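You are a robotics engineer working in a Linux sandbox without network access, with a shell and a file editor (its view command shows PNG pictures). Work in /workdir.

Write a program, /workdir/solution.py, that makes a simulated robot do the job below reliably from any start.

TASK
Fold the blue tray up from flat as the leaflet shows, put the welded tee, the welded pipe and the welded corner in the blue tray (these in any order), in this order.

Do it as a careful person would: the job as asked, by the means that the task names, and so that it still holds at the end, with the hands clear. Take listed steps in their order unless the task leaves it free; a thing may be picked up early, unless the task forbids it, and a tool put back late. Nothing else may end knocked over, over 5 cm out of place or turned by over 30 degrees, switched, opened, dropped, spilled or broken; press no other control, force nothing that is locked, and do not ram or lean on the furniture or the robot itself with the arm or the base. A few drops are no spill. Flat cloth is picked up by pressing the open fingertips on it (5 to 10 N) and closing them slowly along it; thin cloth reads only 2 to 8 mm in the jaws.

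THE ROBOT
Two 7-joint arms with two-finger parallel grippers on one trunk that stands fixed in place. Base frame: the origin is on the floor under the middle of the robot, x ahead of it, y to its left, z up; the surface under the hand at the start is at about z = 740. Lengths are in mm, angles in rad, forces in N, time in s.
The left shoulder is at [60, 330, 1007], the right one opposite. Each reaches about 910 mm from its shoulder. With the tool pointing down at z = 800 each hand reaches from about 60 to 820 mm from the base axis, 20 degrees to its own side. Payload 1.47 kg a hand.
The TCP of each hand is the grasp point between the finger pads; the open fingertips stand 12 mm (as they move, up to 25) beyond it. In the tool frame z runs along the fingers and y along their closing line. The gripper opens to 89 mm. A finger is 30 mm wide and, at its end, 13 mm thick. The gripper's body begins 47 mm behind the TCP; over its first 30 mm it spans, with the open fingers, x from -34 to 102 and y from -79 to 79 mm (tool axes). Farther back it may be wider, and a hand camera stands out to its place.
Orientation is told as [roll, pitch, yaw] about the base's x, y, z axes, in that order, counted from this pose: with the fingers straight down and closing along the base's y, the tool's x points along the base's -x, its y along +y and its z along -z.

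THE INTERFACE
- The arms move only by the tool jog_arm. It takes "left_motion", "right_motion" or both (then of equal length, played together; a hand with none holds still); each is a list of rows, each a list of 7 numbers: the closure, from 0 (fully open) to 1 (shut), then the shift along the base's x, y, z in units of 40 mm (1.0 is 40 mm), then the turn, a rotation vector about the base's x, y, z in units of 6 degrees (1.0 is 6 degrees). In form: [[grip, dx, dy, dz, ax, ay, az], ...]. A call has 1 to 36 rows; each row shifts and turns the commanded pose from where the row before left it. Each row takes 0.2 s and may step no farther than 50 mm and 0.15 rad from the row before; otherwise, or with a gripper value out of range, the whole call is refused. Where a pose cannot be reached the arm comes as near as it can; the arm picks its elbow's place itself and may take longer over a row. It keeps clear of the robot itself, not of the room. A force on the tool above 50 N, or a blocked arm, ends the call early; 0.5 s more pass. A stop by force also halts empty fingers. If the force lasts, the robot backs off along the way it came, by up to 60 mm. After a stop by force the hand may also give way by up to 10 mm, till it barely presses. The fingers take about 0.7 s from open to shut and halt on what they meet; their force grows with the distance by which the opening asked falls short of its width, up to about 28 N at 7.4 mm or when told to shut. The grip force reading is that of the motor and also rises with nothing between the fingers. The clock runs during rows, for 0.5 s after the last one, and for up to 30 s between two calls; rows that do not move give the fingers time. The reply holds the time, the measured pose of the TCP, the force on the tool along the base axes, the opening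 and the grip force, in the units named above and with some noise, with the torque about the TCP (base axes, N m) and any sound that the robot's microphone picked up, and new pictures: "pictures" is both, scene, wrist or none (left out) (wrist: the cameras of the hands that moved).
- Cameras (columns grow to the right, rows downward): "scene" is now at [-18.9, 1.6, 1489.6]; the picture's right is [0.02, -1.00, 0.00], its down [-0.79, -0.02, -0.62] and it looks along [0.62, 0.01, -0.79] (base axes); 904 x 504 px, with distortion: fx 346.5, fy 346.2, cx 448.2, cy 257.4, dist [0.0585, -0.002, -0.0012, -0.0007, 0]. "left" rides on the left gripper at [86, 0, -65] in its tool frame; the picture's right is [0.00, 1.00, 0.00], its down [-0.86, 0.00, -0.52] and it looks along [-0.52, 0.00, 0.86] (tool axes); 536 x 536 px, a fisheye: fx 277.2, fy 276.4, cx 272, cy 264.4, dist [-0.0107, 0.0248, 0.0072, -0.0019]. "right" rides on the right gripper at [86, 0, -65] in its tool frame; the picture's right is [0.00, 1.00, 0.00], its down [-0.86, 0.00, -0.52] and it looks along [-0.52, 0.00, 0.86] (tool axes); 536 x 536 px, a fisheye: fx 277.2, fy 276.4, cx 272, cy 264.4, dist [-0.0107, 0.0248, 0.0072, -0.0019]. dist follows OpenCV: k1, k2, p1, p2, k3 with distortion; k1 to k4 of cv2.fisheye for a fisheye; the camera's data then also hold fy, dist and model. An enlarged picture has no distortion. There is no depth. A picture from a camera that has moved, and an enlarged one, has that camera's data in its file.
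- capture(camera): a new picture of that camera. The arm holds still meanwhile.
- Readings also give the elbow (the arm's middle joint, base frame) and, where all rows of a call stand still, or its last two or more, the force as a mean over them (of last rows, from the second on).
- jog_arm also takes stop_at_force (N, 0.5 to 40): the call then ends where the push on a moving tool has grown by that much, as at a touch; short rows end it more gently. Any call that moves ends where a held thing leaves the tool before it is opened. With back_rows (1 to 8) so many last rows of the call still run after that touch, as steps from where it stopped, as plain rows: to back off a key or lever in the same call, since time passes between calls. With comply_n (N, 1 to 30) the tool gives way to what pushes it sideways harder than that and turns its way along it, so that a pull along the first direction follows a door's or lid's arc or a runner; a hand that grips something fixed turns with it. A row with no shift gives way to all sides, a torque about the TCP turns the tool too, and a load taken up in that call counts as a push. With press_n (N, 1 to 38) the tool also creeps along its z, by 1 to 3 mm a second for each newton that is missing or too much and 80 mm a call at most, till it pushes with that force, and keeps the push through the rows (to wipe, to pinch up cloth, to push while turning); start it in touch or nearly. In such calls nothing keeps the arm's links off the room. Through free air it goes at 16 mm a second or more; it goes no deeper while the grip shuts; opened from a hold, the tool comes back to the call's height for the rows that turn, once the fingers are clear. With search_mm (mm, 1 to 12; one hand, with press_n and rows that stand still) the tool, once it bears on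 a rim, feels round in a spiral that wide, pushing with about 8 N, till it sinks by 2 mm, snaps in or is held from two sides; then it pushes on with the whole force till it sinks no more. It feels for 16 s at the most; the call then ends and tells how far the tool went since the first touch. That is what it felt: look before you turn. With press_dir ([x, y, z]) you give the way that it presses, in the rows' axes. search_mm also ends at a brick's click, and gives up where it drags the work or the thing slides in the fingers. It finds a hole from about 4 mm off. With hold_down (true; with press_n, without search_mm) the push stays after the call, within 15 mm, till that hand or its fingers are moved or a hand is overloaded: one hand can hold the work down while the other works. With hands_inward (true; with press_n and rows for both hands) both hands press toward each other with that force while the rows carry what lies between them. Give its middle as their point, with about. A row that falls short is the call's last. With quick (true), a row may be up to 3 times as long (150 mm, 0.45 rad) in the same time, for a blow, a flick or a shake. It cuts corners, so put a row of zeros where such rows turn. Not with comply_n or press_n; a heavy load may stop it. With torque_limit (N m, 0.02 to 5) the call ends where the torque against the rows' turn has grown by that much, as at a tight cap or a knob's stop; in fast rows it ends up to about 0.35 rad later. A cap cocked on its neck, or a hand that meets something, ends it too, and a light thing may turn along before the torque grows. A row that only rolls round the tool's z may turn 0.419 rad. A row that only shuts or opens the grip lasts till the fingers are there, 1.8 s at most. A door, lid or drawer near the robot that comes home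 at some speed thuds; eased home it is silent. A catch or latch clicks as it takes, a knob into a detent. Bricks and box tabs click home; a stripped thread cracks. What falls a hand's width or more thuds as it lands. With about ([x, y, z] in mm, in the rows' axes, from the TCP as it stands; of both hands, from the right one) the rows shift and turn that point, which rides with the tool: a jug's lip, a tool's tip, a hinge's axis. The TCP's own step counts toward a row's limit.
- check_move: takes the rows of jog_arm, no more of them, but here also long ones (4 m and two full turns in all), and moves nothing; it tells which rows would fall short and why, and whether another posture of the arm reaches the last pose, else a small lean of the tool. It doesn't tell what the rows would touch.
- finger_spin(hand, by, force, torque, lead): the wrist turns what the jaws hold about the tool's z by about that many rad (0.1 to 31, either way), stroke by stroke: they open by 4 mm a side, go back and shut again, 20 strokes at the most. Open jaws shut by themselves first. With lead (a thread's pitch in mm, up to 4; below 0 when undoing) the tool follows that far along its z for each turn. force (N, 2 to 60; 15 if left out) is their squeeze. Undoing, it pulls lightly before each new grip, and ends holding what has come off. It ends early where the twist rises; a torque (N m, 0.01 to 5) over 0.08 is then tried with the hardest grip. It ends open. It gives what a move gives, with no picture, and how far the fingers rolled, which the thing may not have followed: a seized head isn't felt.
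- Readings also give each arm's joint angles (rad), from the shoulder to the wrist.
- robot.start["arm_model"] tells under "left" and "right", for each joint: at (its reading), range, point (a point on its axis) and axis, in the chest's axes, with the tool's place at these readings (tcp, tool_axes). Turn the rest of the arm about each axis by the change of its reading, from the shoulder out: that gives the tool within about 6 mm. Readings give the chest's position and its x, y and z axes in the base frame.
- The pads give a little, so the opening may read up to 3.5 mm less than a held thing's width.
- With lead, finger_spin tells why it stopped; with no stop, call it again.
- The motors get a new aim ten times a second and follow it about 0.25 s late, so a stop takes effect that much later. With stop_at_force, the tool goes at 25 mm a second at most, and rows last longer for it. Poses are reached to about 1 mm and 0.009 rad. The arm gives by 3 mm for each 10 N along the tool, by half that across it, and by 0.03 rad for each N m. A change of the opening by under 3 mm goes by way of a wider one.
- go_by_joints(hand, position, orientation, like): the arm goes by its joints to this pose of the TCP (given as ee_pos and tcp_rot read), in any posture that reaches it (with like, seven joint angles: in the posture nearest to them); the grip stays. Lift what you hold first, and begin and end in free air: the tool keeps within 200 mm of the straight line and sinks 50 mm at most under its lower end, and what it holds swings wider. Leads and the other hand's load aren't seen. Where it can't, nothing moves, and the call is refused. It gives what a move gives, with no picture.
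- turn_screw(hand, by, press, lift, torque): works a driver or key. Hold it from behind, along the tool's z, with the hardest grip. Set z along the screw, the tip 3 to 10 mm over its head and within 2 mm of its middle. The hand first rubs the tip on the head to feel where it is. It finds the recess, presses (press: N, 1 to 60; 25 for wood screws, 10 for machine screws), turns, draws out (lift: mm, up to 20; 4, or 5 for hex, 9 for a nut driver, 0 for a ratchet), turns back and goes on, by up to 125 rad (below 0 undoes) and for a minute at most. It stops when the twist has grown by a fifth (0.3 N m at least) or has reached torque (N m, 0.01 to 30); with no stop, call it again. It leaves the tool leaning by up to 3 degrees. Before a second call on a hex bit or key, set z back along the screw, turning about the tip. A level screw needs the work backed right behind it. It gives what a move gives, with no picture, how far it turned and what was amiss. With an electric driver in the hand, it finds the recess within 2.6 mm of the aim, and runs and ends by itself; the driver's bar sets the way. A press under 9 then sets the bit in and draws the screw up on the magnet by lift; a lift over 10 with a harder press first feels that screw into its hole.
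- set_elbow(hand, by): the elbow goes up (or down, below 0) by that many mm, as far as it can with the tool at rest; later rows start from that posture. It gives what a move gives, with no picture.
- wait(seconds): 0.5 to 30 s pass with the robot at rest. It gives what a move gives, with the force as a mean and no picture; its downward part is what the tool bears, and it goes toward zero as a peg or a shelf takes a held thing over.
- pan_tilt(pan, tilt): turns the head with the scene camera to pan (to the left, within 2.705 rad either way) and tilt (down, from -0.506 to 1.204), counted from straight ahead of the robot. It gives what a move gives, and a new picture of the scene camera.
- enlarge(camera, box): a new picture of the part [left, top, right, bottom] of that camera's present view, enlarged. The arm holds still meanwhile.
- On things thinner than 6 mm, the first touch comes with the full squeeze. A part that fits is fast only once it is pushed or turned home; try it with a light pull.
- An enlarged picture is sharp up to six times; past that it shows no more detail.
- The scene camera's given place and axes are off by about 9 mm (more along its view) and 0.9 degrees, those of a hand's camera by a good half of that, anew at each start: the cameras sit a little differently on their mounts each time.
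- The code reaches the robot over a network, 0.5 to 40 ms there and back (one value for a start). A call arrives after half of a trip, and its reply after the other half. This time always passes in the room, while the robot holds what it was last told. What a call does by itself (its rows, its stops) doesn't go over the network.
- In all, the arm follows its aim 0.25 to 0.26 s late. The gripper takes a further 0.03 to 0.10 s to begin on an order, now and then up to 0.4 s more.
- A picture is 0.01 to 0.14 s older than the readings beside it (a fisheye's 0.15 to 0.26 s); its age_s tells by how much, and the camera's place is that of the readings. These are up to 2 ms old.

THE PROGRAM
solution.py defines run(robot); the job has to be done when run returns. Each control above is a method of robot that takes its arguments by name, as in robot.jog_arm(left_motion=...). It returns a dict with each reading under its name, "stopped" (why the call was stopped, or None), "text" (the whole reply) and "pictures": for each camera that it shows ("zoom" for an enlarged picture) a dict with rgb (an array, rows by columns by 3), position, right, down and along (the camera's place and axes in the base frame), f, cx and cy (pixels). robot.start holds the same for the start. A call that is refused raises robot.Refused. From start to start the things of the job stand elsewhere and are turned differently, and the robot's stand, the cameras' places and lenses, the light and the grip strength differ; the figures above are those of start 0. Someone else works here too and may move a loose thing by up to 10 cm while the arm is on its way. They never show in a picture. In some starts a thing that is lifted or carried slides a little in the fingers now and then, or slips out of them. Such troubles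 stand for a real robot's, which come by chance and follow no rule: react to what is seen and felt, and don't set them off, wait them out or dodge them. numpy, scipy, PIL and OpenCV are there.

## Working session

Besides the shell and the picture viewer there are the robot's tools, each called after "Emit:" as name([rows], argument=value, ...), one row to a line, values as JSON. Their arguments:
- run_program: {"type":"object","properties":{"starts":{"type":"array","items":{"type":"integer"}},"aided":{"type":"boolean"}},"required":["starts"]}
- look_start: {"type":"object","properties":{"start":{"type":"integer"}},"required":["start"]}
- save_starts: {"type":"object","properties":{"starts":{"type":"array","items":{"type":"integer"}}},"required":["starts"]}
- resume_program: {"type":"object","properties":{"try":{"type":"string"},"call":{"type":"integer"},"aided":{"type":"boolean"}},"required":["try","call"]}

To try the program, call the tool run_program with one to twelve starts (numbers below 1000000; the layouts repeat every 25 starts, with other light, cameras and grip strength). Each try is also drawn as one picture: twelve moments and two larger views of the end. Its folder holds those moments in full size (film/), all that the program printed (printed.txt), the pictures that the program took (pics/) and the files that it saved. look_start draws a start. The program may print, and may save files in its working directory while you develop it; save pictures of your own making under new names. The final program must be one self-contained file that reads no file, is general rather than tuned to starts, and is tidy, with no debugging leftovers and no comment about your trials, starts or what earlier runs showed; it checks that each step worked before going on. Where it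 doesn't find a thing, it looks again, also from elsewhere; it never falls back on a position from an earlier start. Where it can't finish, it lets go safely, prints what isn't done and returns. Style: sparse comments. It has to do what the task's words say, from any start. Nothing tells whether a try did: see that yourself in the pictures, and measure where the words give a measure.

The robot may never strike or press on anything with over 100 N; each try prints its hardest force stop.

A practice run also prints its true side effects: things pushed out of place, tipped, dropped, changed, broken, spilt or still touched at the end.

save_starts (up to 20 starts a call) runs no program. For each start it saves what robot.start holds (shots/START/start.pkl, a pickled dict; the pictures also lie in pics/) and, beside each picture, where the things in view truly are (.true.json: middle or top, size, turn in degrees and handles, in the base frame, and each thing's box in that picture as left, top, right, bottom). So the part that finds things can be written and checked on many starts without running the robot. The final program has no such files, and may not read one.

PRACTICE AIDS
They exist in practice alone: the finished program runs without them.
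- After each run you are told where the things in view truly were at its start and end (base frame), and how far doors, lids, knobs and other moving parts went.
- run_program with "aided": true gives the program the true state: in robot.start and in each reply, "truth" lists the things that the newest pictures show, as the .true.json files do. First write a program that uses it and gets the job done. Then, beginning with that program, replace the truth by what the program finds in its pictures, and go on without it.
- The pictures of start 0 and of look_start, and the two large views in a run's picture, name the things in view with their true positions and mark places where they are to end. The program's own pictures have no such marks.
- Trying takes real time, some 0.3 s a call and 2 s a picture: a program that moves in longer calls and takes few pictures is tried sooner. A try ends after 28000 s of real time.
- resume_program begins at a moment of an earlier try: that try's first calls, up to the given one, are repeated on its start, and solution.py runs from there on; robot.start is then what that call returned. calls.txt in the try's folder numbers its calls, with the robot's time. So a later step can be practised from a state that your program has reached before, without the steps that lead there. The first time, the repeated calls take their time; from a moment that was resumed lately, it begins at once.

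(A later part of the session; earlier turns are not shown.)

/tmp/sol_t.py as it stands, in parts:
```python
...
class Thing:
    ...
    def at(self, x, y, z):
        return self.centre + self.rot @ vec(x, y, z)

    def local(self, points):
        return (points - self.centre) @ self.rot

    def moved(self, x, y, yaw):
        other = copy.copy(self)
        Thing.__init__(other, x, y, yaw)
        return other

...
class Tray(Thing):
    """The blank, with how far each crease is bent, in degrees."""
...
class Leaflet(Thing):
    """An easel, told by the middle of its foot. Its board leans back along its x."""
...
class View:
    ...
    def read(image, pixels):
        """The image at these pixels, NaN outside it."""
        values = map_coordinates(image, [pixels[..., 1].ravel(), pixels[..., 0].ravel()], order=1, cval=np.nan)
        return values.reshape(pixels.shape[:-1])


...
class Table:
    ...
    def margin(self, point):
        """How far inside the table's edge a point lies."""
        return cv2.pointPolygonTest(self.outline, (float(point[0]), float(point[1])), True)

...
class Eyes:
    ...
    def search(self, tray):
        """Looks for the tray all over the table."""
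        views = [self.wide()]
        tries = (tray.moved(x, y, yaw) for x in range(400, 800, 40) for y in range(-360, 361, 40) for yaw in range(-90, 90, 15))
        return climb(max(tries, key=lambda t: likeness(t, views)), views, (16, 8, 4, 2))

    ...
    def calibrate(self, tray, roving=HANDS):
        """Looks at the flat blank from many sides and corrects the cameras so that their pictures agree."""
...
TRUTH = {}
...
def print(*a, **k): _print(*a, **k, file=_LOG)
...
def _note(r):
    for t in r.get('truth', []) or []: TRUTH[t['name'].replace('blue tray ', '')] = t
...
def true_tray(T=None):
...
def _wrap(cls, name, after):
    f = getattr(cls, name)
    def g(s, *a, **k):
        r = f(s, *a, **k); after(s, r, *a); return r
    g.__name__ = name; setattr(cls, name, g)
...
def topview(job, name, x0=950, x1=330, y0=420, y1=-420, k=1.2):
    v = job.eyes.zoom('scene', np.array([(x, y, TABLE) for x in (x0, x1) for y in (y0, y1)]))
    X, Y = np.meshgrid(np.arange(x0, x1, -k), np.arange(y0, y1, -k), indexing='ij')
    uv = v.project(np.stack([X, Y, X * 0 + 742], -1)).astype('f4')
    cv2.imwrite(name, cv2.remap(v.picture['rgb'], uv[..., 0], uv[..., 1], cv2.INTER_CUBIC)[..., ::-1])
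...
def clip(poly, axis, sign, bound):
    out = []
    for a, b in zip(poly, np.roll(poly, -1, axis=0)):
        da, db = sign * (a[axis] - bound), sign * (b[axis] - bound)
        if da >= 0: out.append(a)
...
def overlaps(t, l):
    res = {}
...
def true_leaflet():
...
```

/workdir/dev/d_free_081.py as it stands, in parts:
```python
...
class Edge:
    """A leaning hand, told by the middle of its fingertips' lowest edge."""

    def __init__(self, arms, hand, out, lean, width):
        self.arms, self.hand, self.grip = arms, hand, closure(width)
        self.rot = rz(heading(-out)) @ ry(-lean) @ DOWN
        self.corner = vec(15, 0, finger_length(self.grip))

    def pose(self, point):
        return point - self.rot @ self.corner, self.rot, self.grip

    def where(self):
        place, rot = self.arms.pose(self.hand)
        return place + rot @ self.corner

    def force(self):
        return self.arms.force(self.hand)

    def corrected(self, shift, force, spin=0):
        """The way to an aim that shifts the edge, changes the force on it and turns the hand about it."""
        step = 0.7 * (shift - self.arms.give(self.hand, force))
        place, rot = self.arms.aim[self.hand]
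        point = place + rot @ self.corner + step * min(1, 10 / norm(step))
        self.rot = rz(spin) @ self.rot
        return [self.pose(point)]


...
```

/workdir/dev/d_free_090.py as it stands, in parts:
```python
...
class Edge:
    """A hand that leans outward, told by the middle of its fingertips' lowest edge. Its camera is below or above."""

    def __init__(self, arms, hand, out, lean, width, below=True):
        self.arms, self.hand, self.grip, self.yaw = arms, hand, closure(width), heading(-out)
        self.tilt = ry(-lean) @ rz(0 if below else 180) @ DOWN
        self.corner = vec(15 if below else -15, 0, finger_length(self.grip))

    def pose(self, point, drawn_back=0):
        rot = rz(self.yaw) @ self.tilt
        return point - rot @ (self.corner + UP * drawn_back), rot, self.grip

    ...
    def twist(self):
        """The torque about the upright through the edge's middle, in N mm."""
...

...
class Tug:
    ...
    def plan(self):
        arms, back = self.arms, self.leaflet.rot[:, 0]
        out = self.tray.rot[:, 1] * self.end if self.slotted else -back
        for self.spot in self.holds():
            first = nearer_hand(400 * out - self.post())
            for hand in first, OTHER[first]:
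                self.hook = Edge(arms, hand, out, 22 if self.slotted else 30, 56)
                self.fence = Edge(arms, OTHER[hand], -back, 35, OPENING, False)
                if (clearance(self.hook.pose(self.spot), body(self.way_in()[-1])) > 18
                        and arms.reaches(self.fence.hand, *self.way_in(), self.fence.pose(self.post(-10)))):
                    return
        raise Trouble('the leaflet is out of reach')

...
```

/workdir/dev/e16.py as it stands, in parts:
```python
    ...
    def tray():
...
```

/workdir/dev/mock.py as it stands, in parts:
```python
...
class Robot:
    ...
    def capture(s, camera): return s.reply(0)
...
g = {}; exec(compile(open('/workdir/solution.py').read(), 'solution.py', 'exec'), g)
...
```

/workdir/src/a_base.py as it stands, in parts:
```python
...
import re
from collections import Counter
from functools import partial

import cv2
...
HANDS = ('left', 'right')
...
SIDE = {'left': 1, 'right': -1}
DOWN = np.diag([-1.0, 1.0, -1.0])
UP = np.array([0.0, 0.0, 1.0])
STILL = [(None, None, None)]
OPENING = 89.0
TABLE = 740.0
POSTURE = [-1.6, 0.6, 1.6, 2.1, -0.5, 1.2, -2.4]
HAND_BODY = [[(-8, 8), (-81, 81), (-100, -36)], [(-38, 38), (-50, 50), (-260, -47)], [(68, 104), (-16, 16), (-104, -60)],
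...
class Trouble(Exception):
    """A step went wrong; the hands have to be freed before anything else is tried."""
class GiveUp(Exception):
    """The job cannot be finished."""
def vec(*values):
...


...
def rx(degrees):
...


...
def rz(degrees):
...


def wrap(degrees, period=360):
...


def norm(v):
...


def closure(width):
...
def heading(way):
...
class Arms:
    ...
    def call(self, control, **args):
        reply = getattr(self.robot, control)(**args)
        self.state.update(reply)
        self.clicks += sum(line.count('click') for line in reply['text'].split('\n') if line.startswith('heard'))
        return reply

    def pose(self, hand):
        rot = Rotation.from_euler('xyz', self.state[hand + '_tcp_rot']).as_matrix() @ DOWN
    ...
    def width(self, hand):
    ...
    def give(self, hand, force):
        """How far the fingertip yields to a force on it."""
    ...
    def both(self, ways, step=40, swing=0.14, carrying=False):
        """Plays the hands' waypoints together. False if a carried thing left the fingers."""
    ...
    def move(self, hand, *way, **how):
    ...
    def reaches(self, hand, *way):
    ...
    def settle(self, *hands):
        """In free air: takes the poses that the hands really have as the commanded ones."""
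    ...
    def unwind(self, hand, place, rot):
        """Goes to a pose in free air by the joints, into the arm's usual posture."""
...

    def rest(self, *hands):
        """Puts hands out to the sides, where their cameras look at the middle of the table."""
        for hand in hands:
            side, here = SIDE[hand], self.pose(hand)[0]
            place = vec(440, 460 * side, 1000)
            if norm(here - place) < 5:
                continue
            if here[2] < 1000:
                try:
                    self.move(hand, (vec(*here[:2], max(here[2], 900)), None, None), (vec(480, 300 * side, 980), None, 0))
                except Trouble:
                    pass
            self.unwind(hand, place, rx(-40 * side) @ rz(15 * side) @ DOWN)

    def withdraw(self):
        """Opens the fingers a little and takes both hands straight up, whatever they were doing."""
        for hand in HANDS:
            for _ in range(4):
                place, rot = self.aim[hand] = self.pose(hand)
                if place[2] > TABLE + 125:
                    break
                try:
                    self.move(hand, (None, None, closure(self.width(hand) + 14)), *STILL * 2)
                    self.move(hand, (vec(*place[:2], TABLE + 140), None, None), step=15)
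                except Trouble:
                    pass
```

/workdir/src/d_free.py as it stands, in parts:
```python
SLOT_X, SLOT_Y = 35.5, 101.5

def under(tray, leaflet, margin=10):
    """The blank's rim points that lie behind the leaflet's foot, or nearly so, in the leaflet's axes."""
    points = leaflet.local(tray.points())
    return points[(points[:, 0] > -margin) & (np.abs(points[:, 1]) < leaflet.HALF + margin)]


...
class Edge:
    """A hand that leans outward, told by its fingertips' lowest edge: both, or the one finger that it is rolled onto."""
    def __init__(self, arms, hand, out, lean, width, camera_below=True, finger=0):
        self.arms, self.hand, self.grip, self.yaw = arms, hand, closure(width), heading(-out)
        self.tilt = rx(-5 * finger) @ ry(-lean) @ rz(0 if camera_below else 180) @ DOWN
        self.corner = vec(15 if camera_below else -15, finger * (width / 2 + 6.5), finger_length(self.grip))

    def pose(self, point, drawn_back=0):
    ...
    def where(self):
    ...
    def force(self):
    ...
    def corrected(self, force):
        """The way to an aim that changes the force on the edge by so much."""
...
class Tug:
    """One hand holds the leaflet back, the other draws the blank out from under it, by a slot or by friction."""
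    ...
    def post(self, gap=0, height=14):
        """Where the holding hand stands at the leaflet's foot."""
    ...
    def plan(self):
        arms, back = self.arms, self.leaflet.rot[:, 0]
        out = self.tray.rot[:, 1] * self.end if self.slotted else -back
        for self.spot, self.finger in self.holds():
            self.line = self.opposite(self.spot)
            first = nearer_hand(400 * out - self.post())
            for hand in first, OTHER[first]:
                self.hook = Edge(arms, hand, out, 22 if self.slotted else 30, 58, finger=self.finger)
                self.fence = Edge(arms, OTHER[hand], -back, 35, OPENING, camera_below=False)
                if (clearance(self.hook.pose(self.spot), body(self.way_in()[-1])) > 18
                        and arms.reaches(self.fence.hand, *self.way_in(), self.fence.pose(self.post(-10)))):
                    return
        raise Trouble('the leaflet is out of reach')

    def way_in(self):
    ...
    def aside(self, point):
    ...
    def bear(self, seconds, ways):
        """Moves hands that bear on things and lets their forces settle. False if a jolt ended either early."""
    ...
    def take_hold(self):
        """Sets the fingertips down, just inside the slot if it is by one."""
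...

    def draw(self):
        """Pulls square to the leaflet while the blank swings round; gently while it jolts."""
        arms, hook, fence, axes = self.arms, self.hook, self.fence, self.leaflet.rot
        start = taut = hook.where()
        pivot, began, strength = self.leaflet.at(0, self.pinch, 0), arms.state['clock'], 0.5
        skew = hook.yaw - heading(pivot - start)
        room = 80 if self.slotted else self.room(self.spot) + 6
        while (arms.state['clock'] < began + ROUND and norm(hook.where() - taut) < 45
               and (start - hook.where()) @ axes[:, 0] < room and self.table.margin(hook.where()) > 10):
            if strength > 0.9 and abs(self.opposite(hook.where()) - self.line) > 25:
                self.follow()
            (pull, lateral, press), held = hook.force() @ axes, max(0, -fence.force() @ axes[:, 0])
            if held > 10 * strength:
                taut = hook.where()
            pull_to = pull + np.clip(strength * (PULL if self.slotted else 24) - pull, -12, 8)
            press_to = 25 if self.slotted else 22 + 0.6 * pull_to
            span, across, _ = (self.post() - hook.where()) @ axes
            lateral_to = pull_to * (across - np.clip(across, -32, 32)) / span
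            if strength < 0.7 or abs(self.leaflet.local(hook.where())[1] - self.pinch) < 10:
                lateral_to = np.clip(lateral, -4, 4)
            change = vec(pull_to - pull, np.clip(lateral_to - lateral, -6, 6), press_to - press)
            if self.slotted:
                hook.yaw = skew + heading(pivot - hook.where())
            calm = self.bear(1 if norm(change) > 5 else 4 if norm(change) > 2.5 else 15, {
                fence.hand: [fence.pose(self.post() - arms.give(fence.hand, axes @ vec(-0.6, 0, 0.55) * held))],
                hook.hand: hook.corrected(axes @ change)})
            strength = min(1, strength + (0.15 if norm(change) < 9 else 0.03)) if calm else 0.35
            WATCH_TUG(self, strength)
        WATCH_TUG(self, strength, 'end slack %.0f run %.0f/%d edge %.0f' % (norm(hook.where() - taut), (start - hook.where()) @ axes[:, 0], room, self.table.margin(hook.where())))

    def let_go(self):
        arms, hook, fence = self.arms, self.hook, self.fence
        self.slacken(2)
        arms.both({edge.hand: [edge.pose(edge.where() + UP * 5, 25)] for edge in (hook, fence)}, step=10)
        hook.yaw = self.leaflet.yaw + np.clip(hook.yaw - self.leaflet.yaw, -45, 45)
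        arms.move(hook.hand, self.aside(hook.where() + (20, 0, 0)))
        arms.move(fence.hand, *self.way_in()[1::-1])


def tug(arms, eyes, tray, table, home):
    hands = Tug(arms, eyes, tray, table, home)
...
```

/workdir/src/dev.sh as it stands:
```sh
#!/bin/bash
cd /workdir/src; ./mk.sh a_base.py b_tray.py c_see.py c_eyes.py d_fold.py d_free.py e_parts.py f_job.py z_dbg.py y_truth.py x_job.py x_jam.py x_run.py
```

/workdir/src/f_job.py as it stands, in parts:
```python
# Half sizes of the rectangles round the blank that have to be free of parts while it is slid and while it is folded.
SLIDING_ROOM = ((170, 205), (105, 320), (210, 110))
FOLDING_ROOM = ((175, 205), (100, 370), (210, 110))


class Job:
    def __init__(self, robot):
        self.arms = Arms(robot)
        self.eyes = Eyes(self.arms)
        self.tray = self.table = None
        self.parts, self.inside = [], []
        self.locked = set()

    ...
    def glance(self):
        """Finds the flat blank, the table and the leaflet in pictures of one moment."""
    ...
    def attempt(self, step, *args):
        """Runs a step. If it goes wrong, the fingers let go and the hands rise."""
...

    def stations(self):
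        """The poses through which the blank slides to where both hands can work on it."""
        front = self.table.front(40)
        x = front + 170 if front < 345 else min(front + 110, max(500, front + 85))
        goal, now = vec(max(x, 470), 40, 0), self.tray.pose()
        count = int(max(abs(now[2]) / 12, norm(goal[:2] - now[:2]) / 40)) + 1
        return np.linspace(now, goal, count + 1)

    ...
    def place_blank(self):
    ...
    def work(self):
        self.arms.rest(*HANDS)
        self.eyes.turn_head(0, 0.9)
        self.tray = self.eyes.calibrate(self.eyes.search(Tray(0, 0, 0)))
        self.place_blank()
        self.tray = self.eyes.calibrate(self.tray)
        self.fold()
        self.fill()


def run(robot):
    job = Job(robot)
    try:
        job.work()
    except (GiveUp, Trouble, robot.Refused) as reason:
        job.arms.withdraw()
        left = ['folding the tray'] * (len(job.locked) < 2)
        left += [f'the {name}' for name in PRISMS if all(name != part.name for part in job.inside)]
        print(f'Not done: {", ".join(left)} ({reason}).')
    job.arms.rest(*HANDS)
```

```bash
cd /workdir/src; cp d_free.py ../dev/d_free_093.py; cp x_run.py ../dev/x_run_093.py; cp ../dev/d_free_090.py d_free.py; python3 - <<'E'
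import re
s=open('d_free.py').read()
s=s.replace('''def under(tray, leaflet, margin=10):
    """The blank's rim points that lie behind the leaflet's foot, or nearly so, in the leaflet's axes."""
    points = leaflet.local(tray.points())
    return points[(points[:, 0] > -margin) & (np.abs(points[:, 1]) < leaflet.HALF + margin)]
''','''def under(tray, leaflet, margin=5):
    """The flat blank's rim points that lie behind the leaflet's foot, or nearly so, in the leaflet's axes."""
    points = leaflet.local(Tray(*tray.pose()).points())
    return points[(points[:, 0] > -margin) & (np.abs(points[:, 1]) < leaflet.HALF + margin)]
''')
s=s.replace('''lowest edge. Its camera is below or above."""

    def __init__(self, arms, hand, out, lean, width, below=True):''','''lowest edge."""

    def __init__(self, arms, hand, out, lean, width, camera_below=True):''').replace('0 if below else 180','0 if camera_below else 180').replace('15 if below else -15','15 if camera_below else -15').replace('35, OPENING, False)','35, OPENING, camera_below=False)')
i=s.index('    def draw(self):')
s=s[:i]+'''    def draw(self):
        """Pulls as square to the leaflet as the holding fingers allow, till the blank comes or the hold is lost."""
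        arms, hook, fence, axes = self.arms, self.hook, self.fence, self.leaflet.rot
        start = taut = hook.where()
        pivot, until, strength = self.leaflet.at(0, self.pinch, 0), arms.state['clock'] + 400, 0.5
        skew, room = hook.yaw - heading(pivot - start), 90 if self.slotted else self.room(self.spot)
        while arms.state['clock'] < until:
            here = hook.where()
            if (norm(here - taut) > 40 or (start - here) @ axes[:, 0] > room or here[2] < TABLE - 9
                    or self.table.margin(here) < 10 or abs(hook.yaw - heading(pivot - here) - skew) > 20):
                return
            (pull, lateral, press), held = hook.force() @ axes, max(0, -fence.force() @ axes[:, 0])
            if held > 10 * strength:
                taut = here
            pull_to = pull + np.clip(strength * (35 if self.slotted else 25) - pull, -12, 10)
            press_to = 9 + 0.4 * pull_to if self.slotted else min(35, 22 + pull_to)
            span, across, _ = (self.post() - here) @ axes
            lateral_to = pull_to * (across - np.clip(across, -25, 25)) / span
            if strength < 0.7 or abs(self.leaflet.local(here)[1] - self.pinch) < 25:
                lateral_to = np.clip(lateral, -3, 3)
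            change = vec(pull_to - pull, np.clip(lateral_to - lateral, -6, 6), press_to - press)
            if self.slotted:
                hook.yaw += np.clip(hook.twist() / 500, -2, 2)
            calm = self.bear(1 if norm(change) > 5 else 5 if norm(change) > 2.5 else 15, {
                fence.hand: [fence.pose(self.post() - arms.give(fence.hand, axes @ vec(-0.6, 0, 0.55) * held))],
                hook.hand: hook.corrected(axes @ change)})
            strength = min(1, strength + (0.15 if norm(change) < 12 else 0.03)) if calm else max(0.4, strength - 0.3)

    def let_go(self):
        arms, hook, fence = self.arms, self.hook, self.fence
        for press in 12, 6, 2:
            self.bear(0.5, {hook.hand: hook.corrected(UP * press - hook.force()), fence.hand: [fence.pose(self.post())]})
        arms.both({edge.hand: [edge.pose(vec(*edge.where()[:2], max(edge.where()[2], TABLE) + 6), 25)]
                   for edge in (hook, fence)}, step=10)
        hook.yaw = self.leaflet.yaw + np.clip(hook.yaw - self.leaflet.yaw, -45, 45)
        arms.move(hook.hand, self.aside(hook.where() + (20, 0, 0)))
        arms.move(fence.hand, *self.way_in()[1::-1])


def tug(arms, eyes, tray, table, home):
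    hands = Tug(arms, eyes, tray, table, home)
    hands.take_hold()
    hands.draw()
    hands.let_go()


def misplaced(leaflet, home):
    middles = [thing.at(Leaflet.DEPTH / 2, 0, 0) for thing in (leaflet, home)]
    return norm(middles[0] - middles[1]) > 30 or abs(leaflet.yaw - home.yaw) > 11


def put_back(arms, leaflet, home):
    """Slides the leaflet, held lightly between its board's side edges."""
    def poses(hand, easel, *spots):
        edges[hand].yaw = easel.yaw
        return [edges[hand].pose(easel.at(x, (Leaflet.HALF + 13 + gap) * SIDE[hand], z)) for x, gap, z in spots]

    edges, ways = {}, {}
    for hand, side in SIDE.items():
        for lean in 45, 55, 65:
            edges[hand] = Edge(arms, hand, -leaflet.rot[:, 0], lean, 0, camera_below=False)
            ways[hand] = [(vec(540, 330 * side, 960), rz(100 * side) @ DOWN, 1),
                          *poses(hand, leaflet, (-30, 30, 120), (20, 30, 50))]
            if arms.reaches(hand, *ways[hand], *poses(hand, leaflet, (25, 0, 14))):
                break
    for hand in HANDS:
        arms.move(hand, *ways[hand])
    arms.settle(*HANDS)
    arms.both({hand: poses(hand, leaflet, (20, 25, 14), (20, -6, 14)) for hand in HANDS}, step=6)
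    count = int(norm((home.pose() - leaflet.pose()) * (1, 1, 4)) / 6) + 2
    easels = [leaflet.moved(*pose) for pose in np.linspace(leaflet.pose(), home.pose(), count)]
    arms.both({hand: [poses(hand, easel, (20, -6, 14))[0] for easel in easels] + STILL * 2 for hand in HANDS})
    arms.both({hand: poses(hand, home, (20, 15, 16)) for hand in HANDS}, step=4)
    arms.both({hand: poses(hand, home, (20, 25, 60), (-50, 30, 130)) for hand in HANDS})
'''
open('d_free.py','w').write(s)

s=open('a_base.py').read()
s=s.replace('from collections import Counter\n','from collections import Counter\nfrom contextlib import suppress\n')
s=s.replace('''        reply = getattr(self.robot, control)(**args)
        self.state''','''        try:
            reply = getattr(self.robot, control)(**args)
        except self.robot.Refused as refusal:
            self.aim.update({h: self.pose(h) for h in HANDS})
            raise Trouble(f'{control} was refused: {refusal}') from refusal
        self.state''')
i=s.index('    def rest(self'); j=s.index('    def withdraw')
s=s[:i]+'''    def rest(self, *hands):
        """Puts hands out to the sides, where their cameras look at the middle of the table."""
        for again in range(4):
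            for hand in hands:
                side, here = SIDE[hand], self.pose(hand)[0]
                if norm(here - REST[hand]) < 5:
                    continue
                with suppress(Trouble):
                    if here[2] < 1000 or again:
                        upright = rz(60 * again * side) @ DOWN if again else None
                        self.move(hand, (vec(*here[:2], max(here[2], 900)), None, None), (vec(480, 300 * side, 980), upright, 0))
                with suppress(Trouble):
                    self.unwind(hand, REST[hand], rx(-40 * side) @ rz(15 * side) @ DOWN)
        if any(norm(self.pose(hand)[0] - REST[hand]) > 30 for hand in hands):
            raise GiveUp('an arm finds no way back')

'''+s[j:]
s=s.replace('''                try:
                    self.move(hand, (None, None, closure(self.width(hand) + 14)), *STILL * 2)
                    self.move(hand, (vec(*place[:2], TABLE + 140), None, None), step=15)
                except Trouble:
                    pass
''','''                with suppress(Trouble):
                    self.move(hand, (None, None, closure(self.width(hand) + 14)), *STILL * 2)
                    self.move(hand, (vec(*place[:2], TABLE + 140), None, None), step=15)
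''')
s=s.replace("POSTURE = [","REST = {hand: np.array([440.0, 460.0 * side, 1000.0]) for hand, side in SIDE.items()}\nPOSTURE = [")
open('a_base.py','w').write(s)

s=open('f_job.py').read()
s=s.replace("self.tray = self.table = None","self.tray = self.table = self.leaflet_home = None")
s=s.replace('''    def stations(self):''','''    def tidy_leaflet(self):
        """Puts the leaflet back if freeing the blank has moved it, unless the blank has come to lie in its place."""
        for _ in range(2):
            leaflet, home = self.table.leaflet, self.leaflet_home
            if not (leaflet and home and misplaced(leaflet, home)):
                return
            if len(under(self.tray, home)) and not len(under(self.tray, leaflet)):
                return
            self.attempt(put_back, self.arms, leaflet, home)
            self.glance()

    def free_blank(self):
        """Draws the blank out if it is caught under the leaflet, for as long as that makes headway."""
        self.glance()
        least, idle = np.inf, 0
        while self.table.leaflet and (caught := len(under(self.tray, self.table.leaflet))):
            self.leaflet_home = self.leaflet_home or self.table.leaflet
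            least, idle = (caught, 0) if caught < 0.88 * least else (least, idle + 1)
            if idle >= PATIENCE:
                raise GiveUp('the blank stays caught under the leaflet')
            self.attempt(tug, self.arms, self.eyes, self.tray, self.table, self.leaflet_home)
            self.glance()
            self.tidy_leaflet()

    def stations(self):''')
s=s.replace('''        self.tray = self.eyes.calibrate(self.eyes.search(Tray(0, 0, 0)))
        self.place_blank()
''','''        self.free_blank()
        self.tray = self.eyes.calibrate(Tray(*self.tray.pose()))
        self.place_blank()
        self.tidy_leaflet()
''')
s=s.replace("except (GiveUp, Trouble, robot.Refused) as reason:","except (GiveUp, Trouble, robot.Refused) as reason:")
s=s.replace('''({reason}).')
    job.arms.rest(*HANDS)''','''({reason}).')
    with suppress(GiveUp):
        job.arms.rest(*HANDS)''')
s=s.replace('''(210, 110))


class Job''','''(210, 110))
# So many tugs in a row may bring the blank no farther out from under the leaflet.
PATIENCE = 6


class Job''')
open('f_job.py','w').write(s)
E
cat > x_run.py <<'E'
LAST = [-99, 0]
def truth_now(eyes):
    if not TRUTH: return None, None
    TRUTH.pop('leaflet', None); _note(eyes.arms.robot.capture(camera='scene'))
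    return true_tray(), true_leaflet() if 'leaflet' in TRUTH else None
def state(t, l): return '' if not t else ' '.join(['T %d %d %d' % (*t.centre[:2], t.yaw)] + ['%s=%.0f' % (k[0], v) for k, v in t.bend.items() if abs(v) > 6] + (['L %d %d %d' % (*l.centre[:2], l.yaw)] + ['%s:%.0f@%.0f' % (n[0][0], p[:, 0].max(), p[:, 1].mean()) for n, p in overlaps(t, l).items()] if l else []))
def WATCH_TUG(g, end=''):
    arms = g.arms
    if arms.state['clock'] < LAST[0] + 150 and not end: return
    LAST[:] = arms.state['clock'], 0
    t, l = truth_now(g.eyes); I = lambda v: np.round(v).astype(int); L = g.leaflet
    H = (t or g.tray).local(g.hook.where()); H[1] = abs(H[1]) - SLOT_Y
    print('  ', arms.n, 't=%.0f' % arms.state['clock'], 'H', I(H), I(g.hook.force() @ L.rot), 'dy%.0f' % wrap(g.hook.yaw + 90 * g.slotted - (t or g.tray).yaw, 180), 'F', I((l or L).local(g.fence.where())), I(g.fence.force() @ L.rot), state(t, l), end)
_wrap(Tug, 'bear', lambda s, r, *a: WATCH_TUG(s))
_wrap(Tug, 'draw', lambda s, r, *a: WATCH_TUG(s, 'end'))
def _gl(job, r):
    l = job.table.leaflet; LAST[0] = job.arms.state['clock'] - 80
    print('==', job.arms.n, 't=%.0f' % job.arms.state['clock'], 'n', l and len(under(job.tray, l)), state(Tray(*job.tray.pose()), l), '| true', state(truth_now(job.eyes)[0], None))
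    topview(job, 'top%04d.png' % job.arms.n)
_wrap(Job, 'glance', _gl)
E
./dev.sh; cat ../dev/mock.py; grep -n "Refused\|except" *.py | grep -v '^[xyzt]'; ls ../shots | head -40
```

```text
"""No physics: replays recorded pictures and follows the rows, to catch Python errors."""
import sys, os, pickle, numpy as np, cv2
from scipy.spatial.transform import Rotation as R
os.makedirs('/tmp/mock', exist_ok=True); os.chdir('/tmp/mock')
recs = []
with open('/workdir/runs/%s/rec.pkl' % sys.argv[1], 'rb') as f:
    while True:
        try: recs.append(pickle.load(f))
        except EOFError: break
layout = int(sys.argv[1].split('start')[1]) % 25
start = pickle.load(open('/workdir/shots/%d/start.pkl' % (layout if layout < 12 else 0), 'rb'))
class Robot:
    class Refused(Exception): pass
    def __init__(s): s.start = start; s.s = {k: v for k, v in start.items() if k != 'pictures'}; s.k = 0; s.calls = 0
    def reply(s, dt, **k):
        s.calls += 1
        if s.calls > int(sys.argv[2]): raise SystemExit('enough')
        s.s['clock'] += dt
        for h in ('left', 'right'): s.s[h + '_contact_force'] = [np.random.randn() * 20, 0, 15] if s.s[h + '_ee_pos'][2] < 800 else [0, 0, 0]
        return {**s.s, 'stopped': None, 'text': '', 'pictures': {}, 'truth': list(recs[0]['truth'].values()), **k}
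    def jog_arm(s, **a):
        for h in ('left', 'right'):
            for r in a.get(h + '_motion', []):
                assert np.all(np.isfinite(r)) and np.linalg.norm(r[1:4]) < 1.26, r
                s.s[h + '_ee_pos'] = list(np.array(s.s[h + '_ee_pos']) + 40 * np.array(r[1:4]))
                s.s[h + '_tcp_rot'] = list((R.from_rotvec(np.radians(6) * np.array(r[4:])) * R.from_euler('xyz', s.s[h + '_tcp_rot'])).as_euler('xyz'))
        return s.reply(1)
    def go_by_joints(s, hand, position, orientation, like): s.s[hand + '_ee_pos'], s.s[hand + '_tcp_rot'] = position, orientation; return s.reply(2)
    def wait(s, seconds): return s.reply(seconds)
    def check_move(s, **a): return {'text': 'every row is in reach'}
    def pan_tilt(s, **a): return s.reply(1, pictures={'scene': start['pictures']['scene']})
    def capture(s, camera): return s.reply(0)
    def enlarge(s, camera, box):
        for _ in recs:
            r = recs[s.k % len(recs)]; s.k += 1
            if camera in r['pics']: p = r['pics'][camera]; return s.reply(0, pictures={'zoom': {**p, 'rgb': cv2.imdecode(p['rgb'], 1)}})
g = {}; exec(compile(open('/workdir/solution.py').read(), 'solution.py', 'exec'), g)
try: g['run'](Robot())
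except SystemExit: pass
print(*[l[:150] for l in open('log.txt').read().split('\n')[-int(sys.argv[3]):]], sep='\n')
a_base.py:128:        except self.robot.Refused as refusal:
d_free.py:120:        except Trouble:
f_job.py:43:        except Trouble as trouble:
f_job.py:217:    except (GiveUp, Trouble, robot.Refused) as reason:
0
1
10
11
2
3
4
5
6
7
8
9
```

```bash
cd /workdir/src; cat >> x_run.py <<'E'
CAP = 2800
_tug = tug
def tug(arms, *a):
    if arms.state['clock'] > CAP: raise GiveUp('dev cap')
    _tug(arms, *a)
E
./dev.sh; cd ..; timeout 500 python3 dev/mock.py 091_start9 260 14
```

```text
   71 t=58 H [ 19   6 -11] [35 -1 15] dy1 F [  1 138  11] [19  0 15] T 564 167 -44 end
== 91 t=74 n 30 T 576 141 -44 L 746 74 -2 e:23@95 i:33@193 | true T 564 167 -44
>> 92 put_back
== 110 t=89 n 32 T 575 137 -36 L 749 94 5 e:25@96 i:33@194 | true T 564 167 -44
>> 111 tug
   150 t=124 H [ 20  31 -14] [-22   2  15] dy8 F [  2 129  10] [19 -2 15] T 564 167 -44 end
== 170 t=140 n 29 T 575 116 -38 L 750 65 3 e:23@96 i:34@193 | true T 564 167 -44
>> 171 put_back
== 189 t=155 n 32 T 576 139 -36 L 750 95 4 e:24@97 i:33@194 | true T 564 167 -44
>> 190 tug
   211 t=172 H [ 37  16 -12] [-17   1  15] dy6 F [  1 130  12] [ 2  0 15] T 564 167 -44 end
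== 231 t=188 n 29 T 575 120 -39 L 749 67 3 e:24@97 i:35@193 | true T 564 167 -44
>> 232 put_back
```

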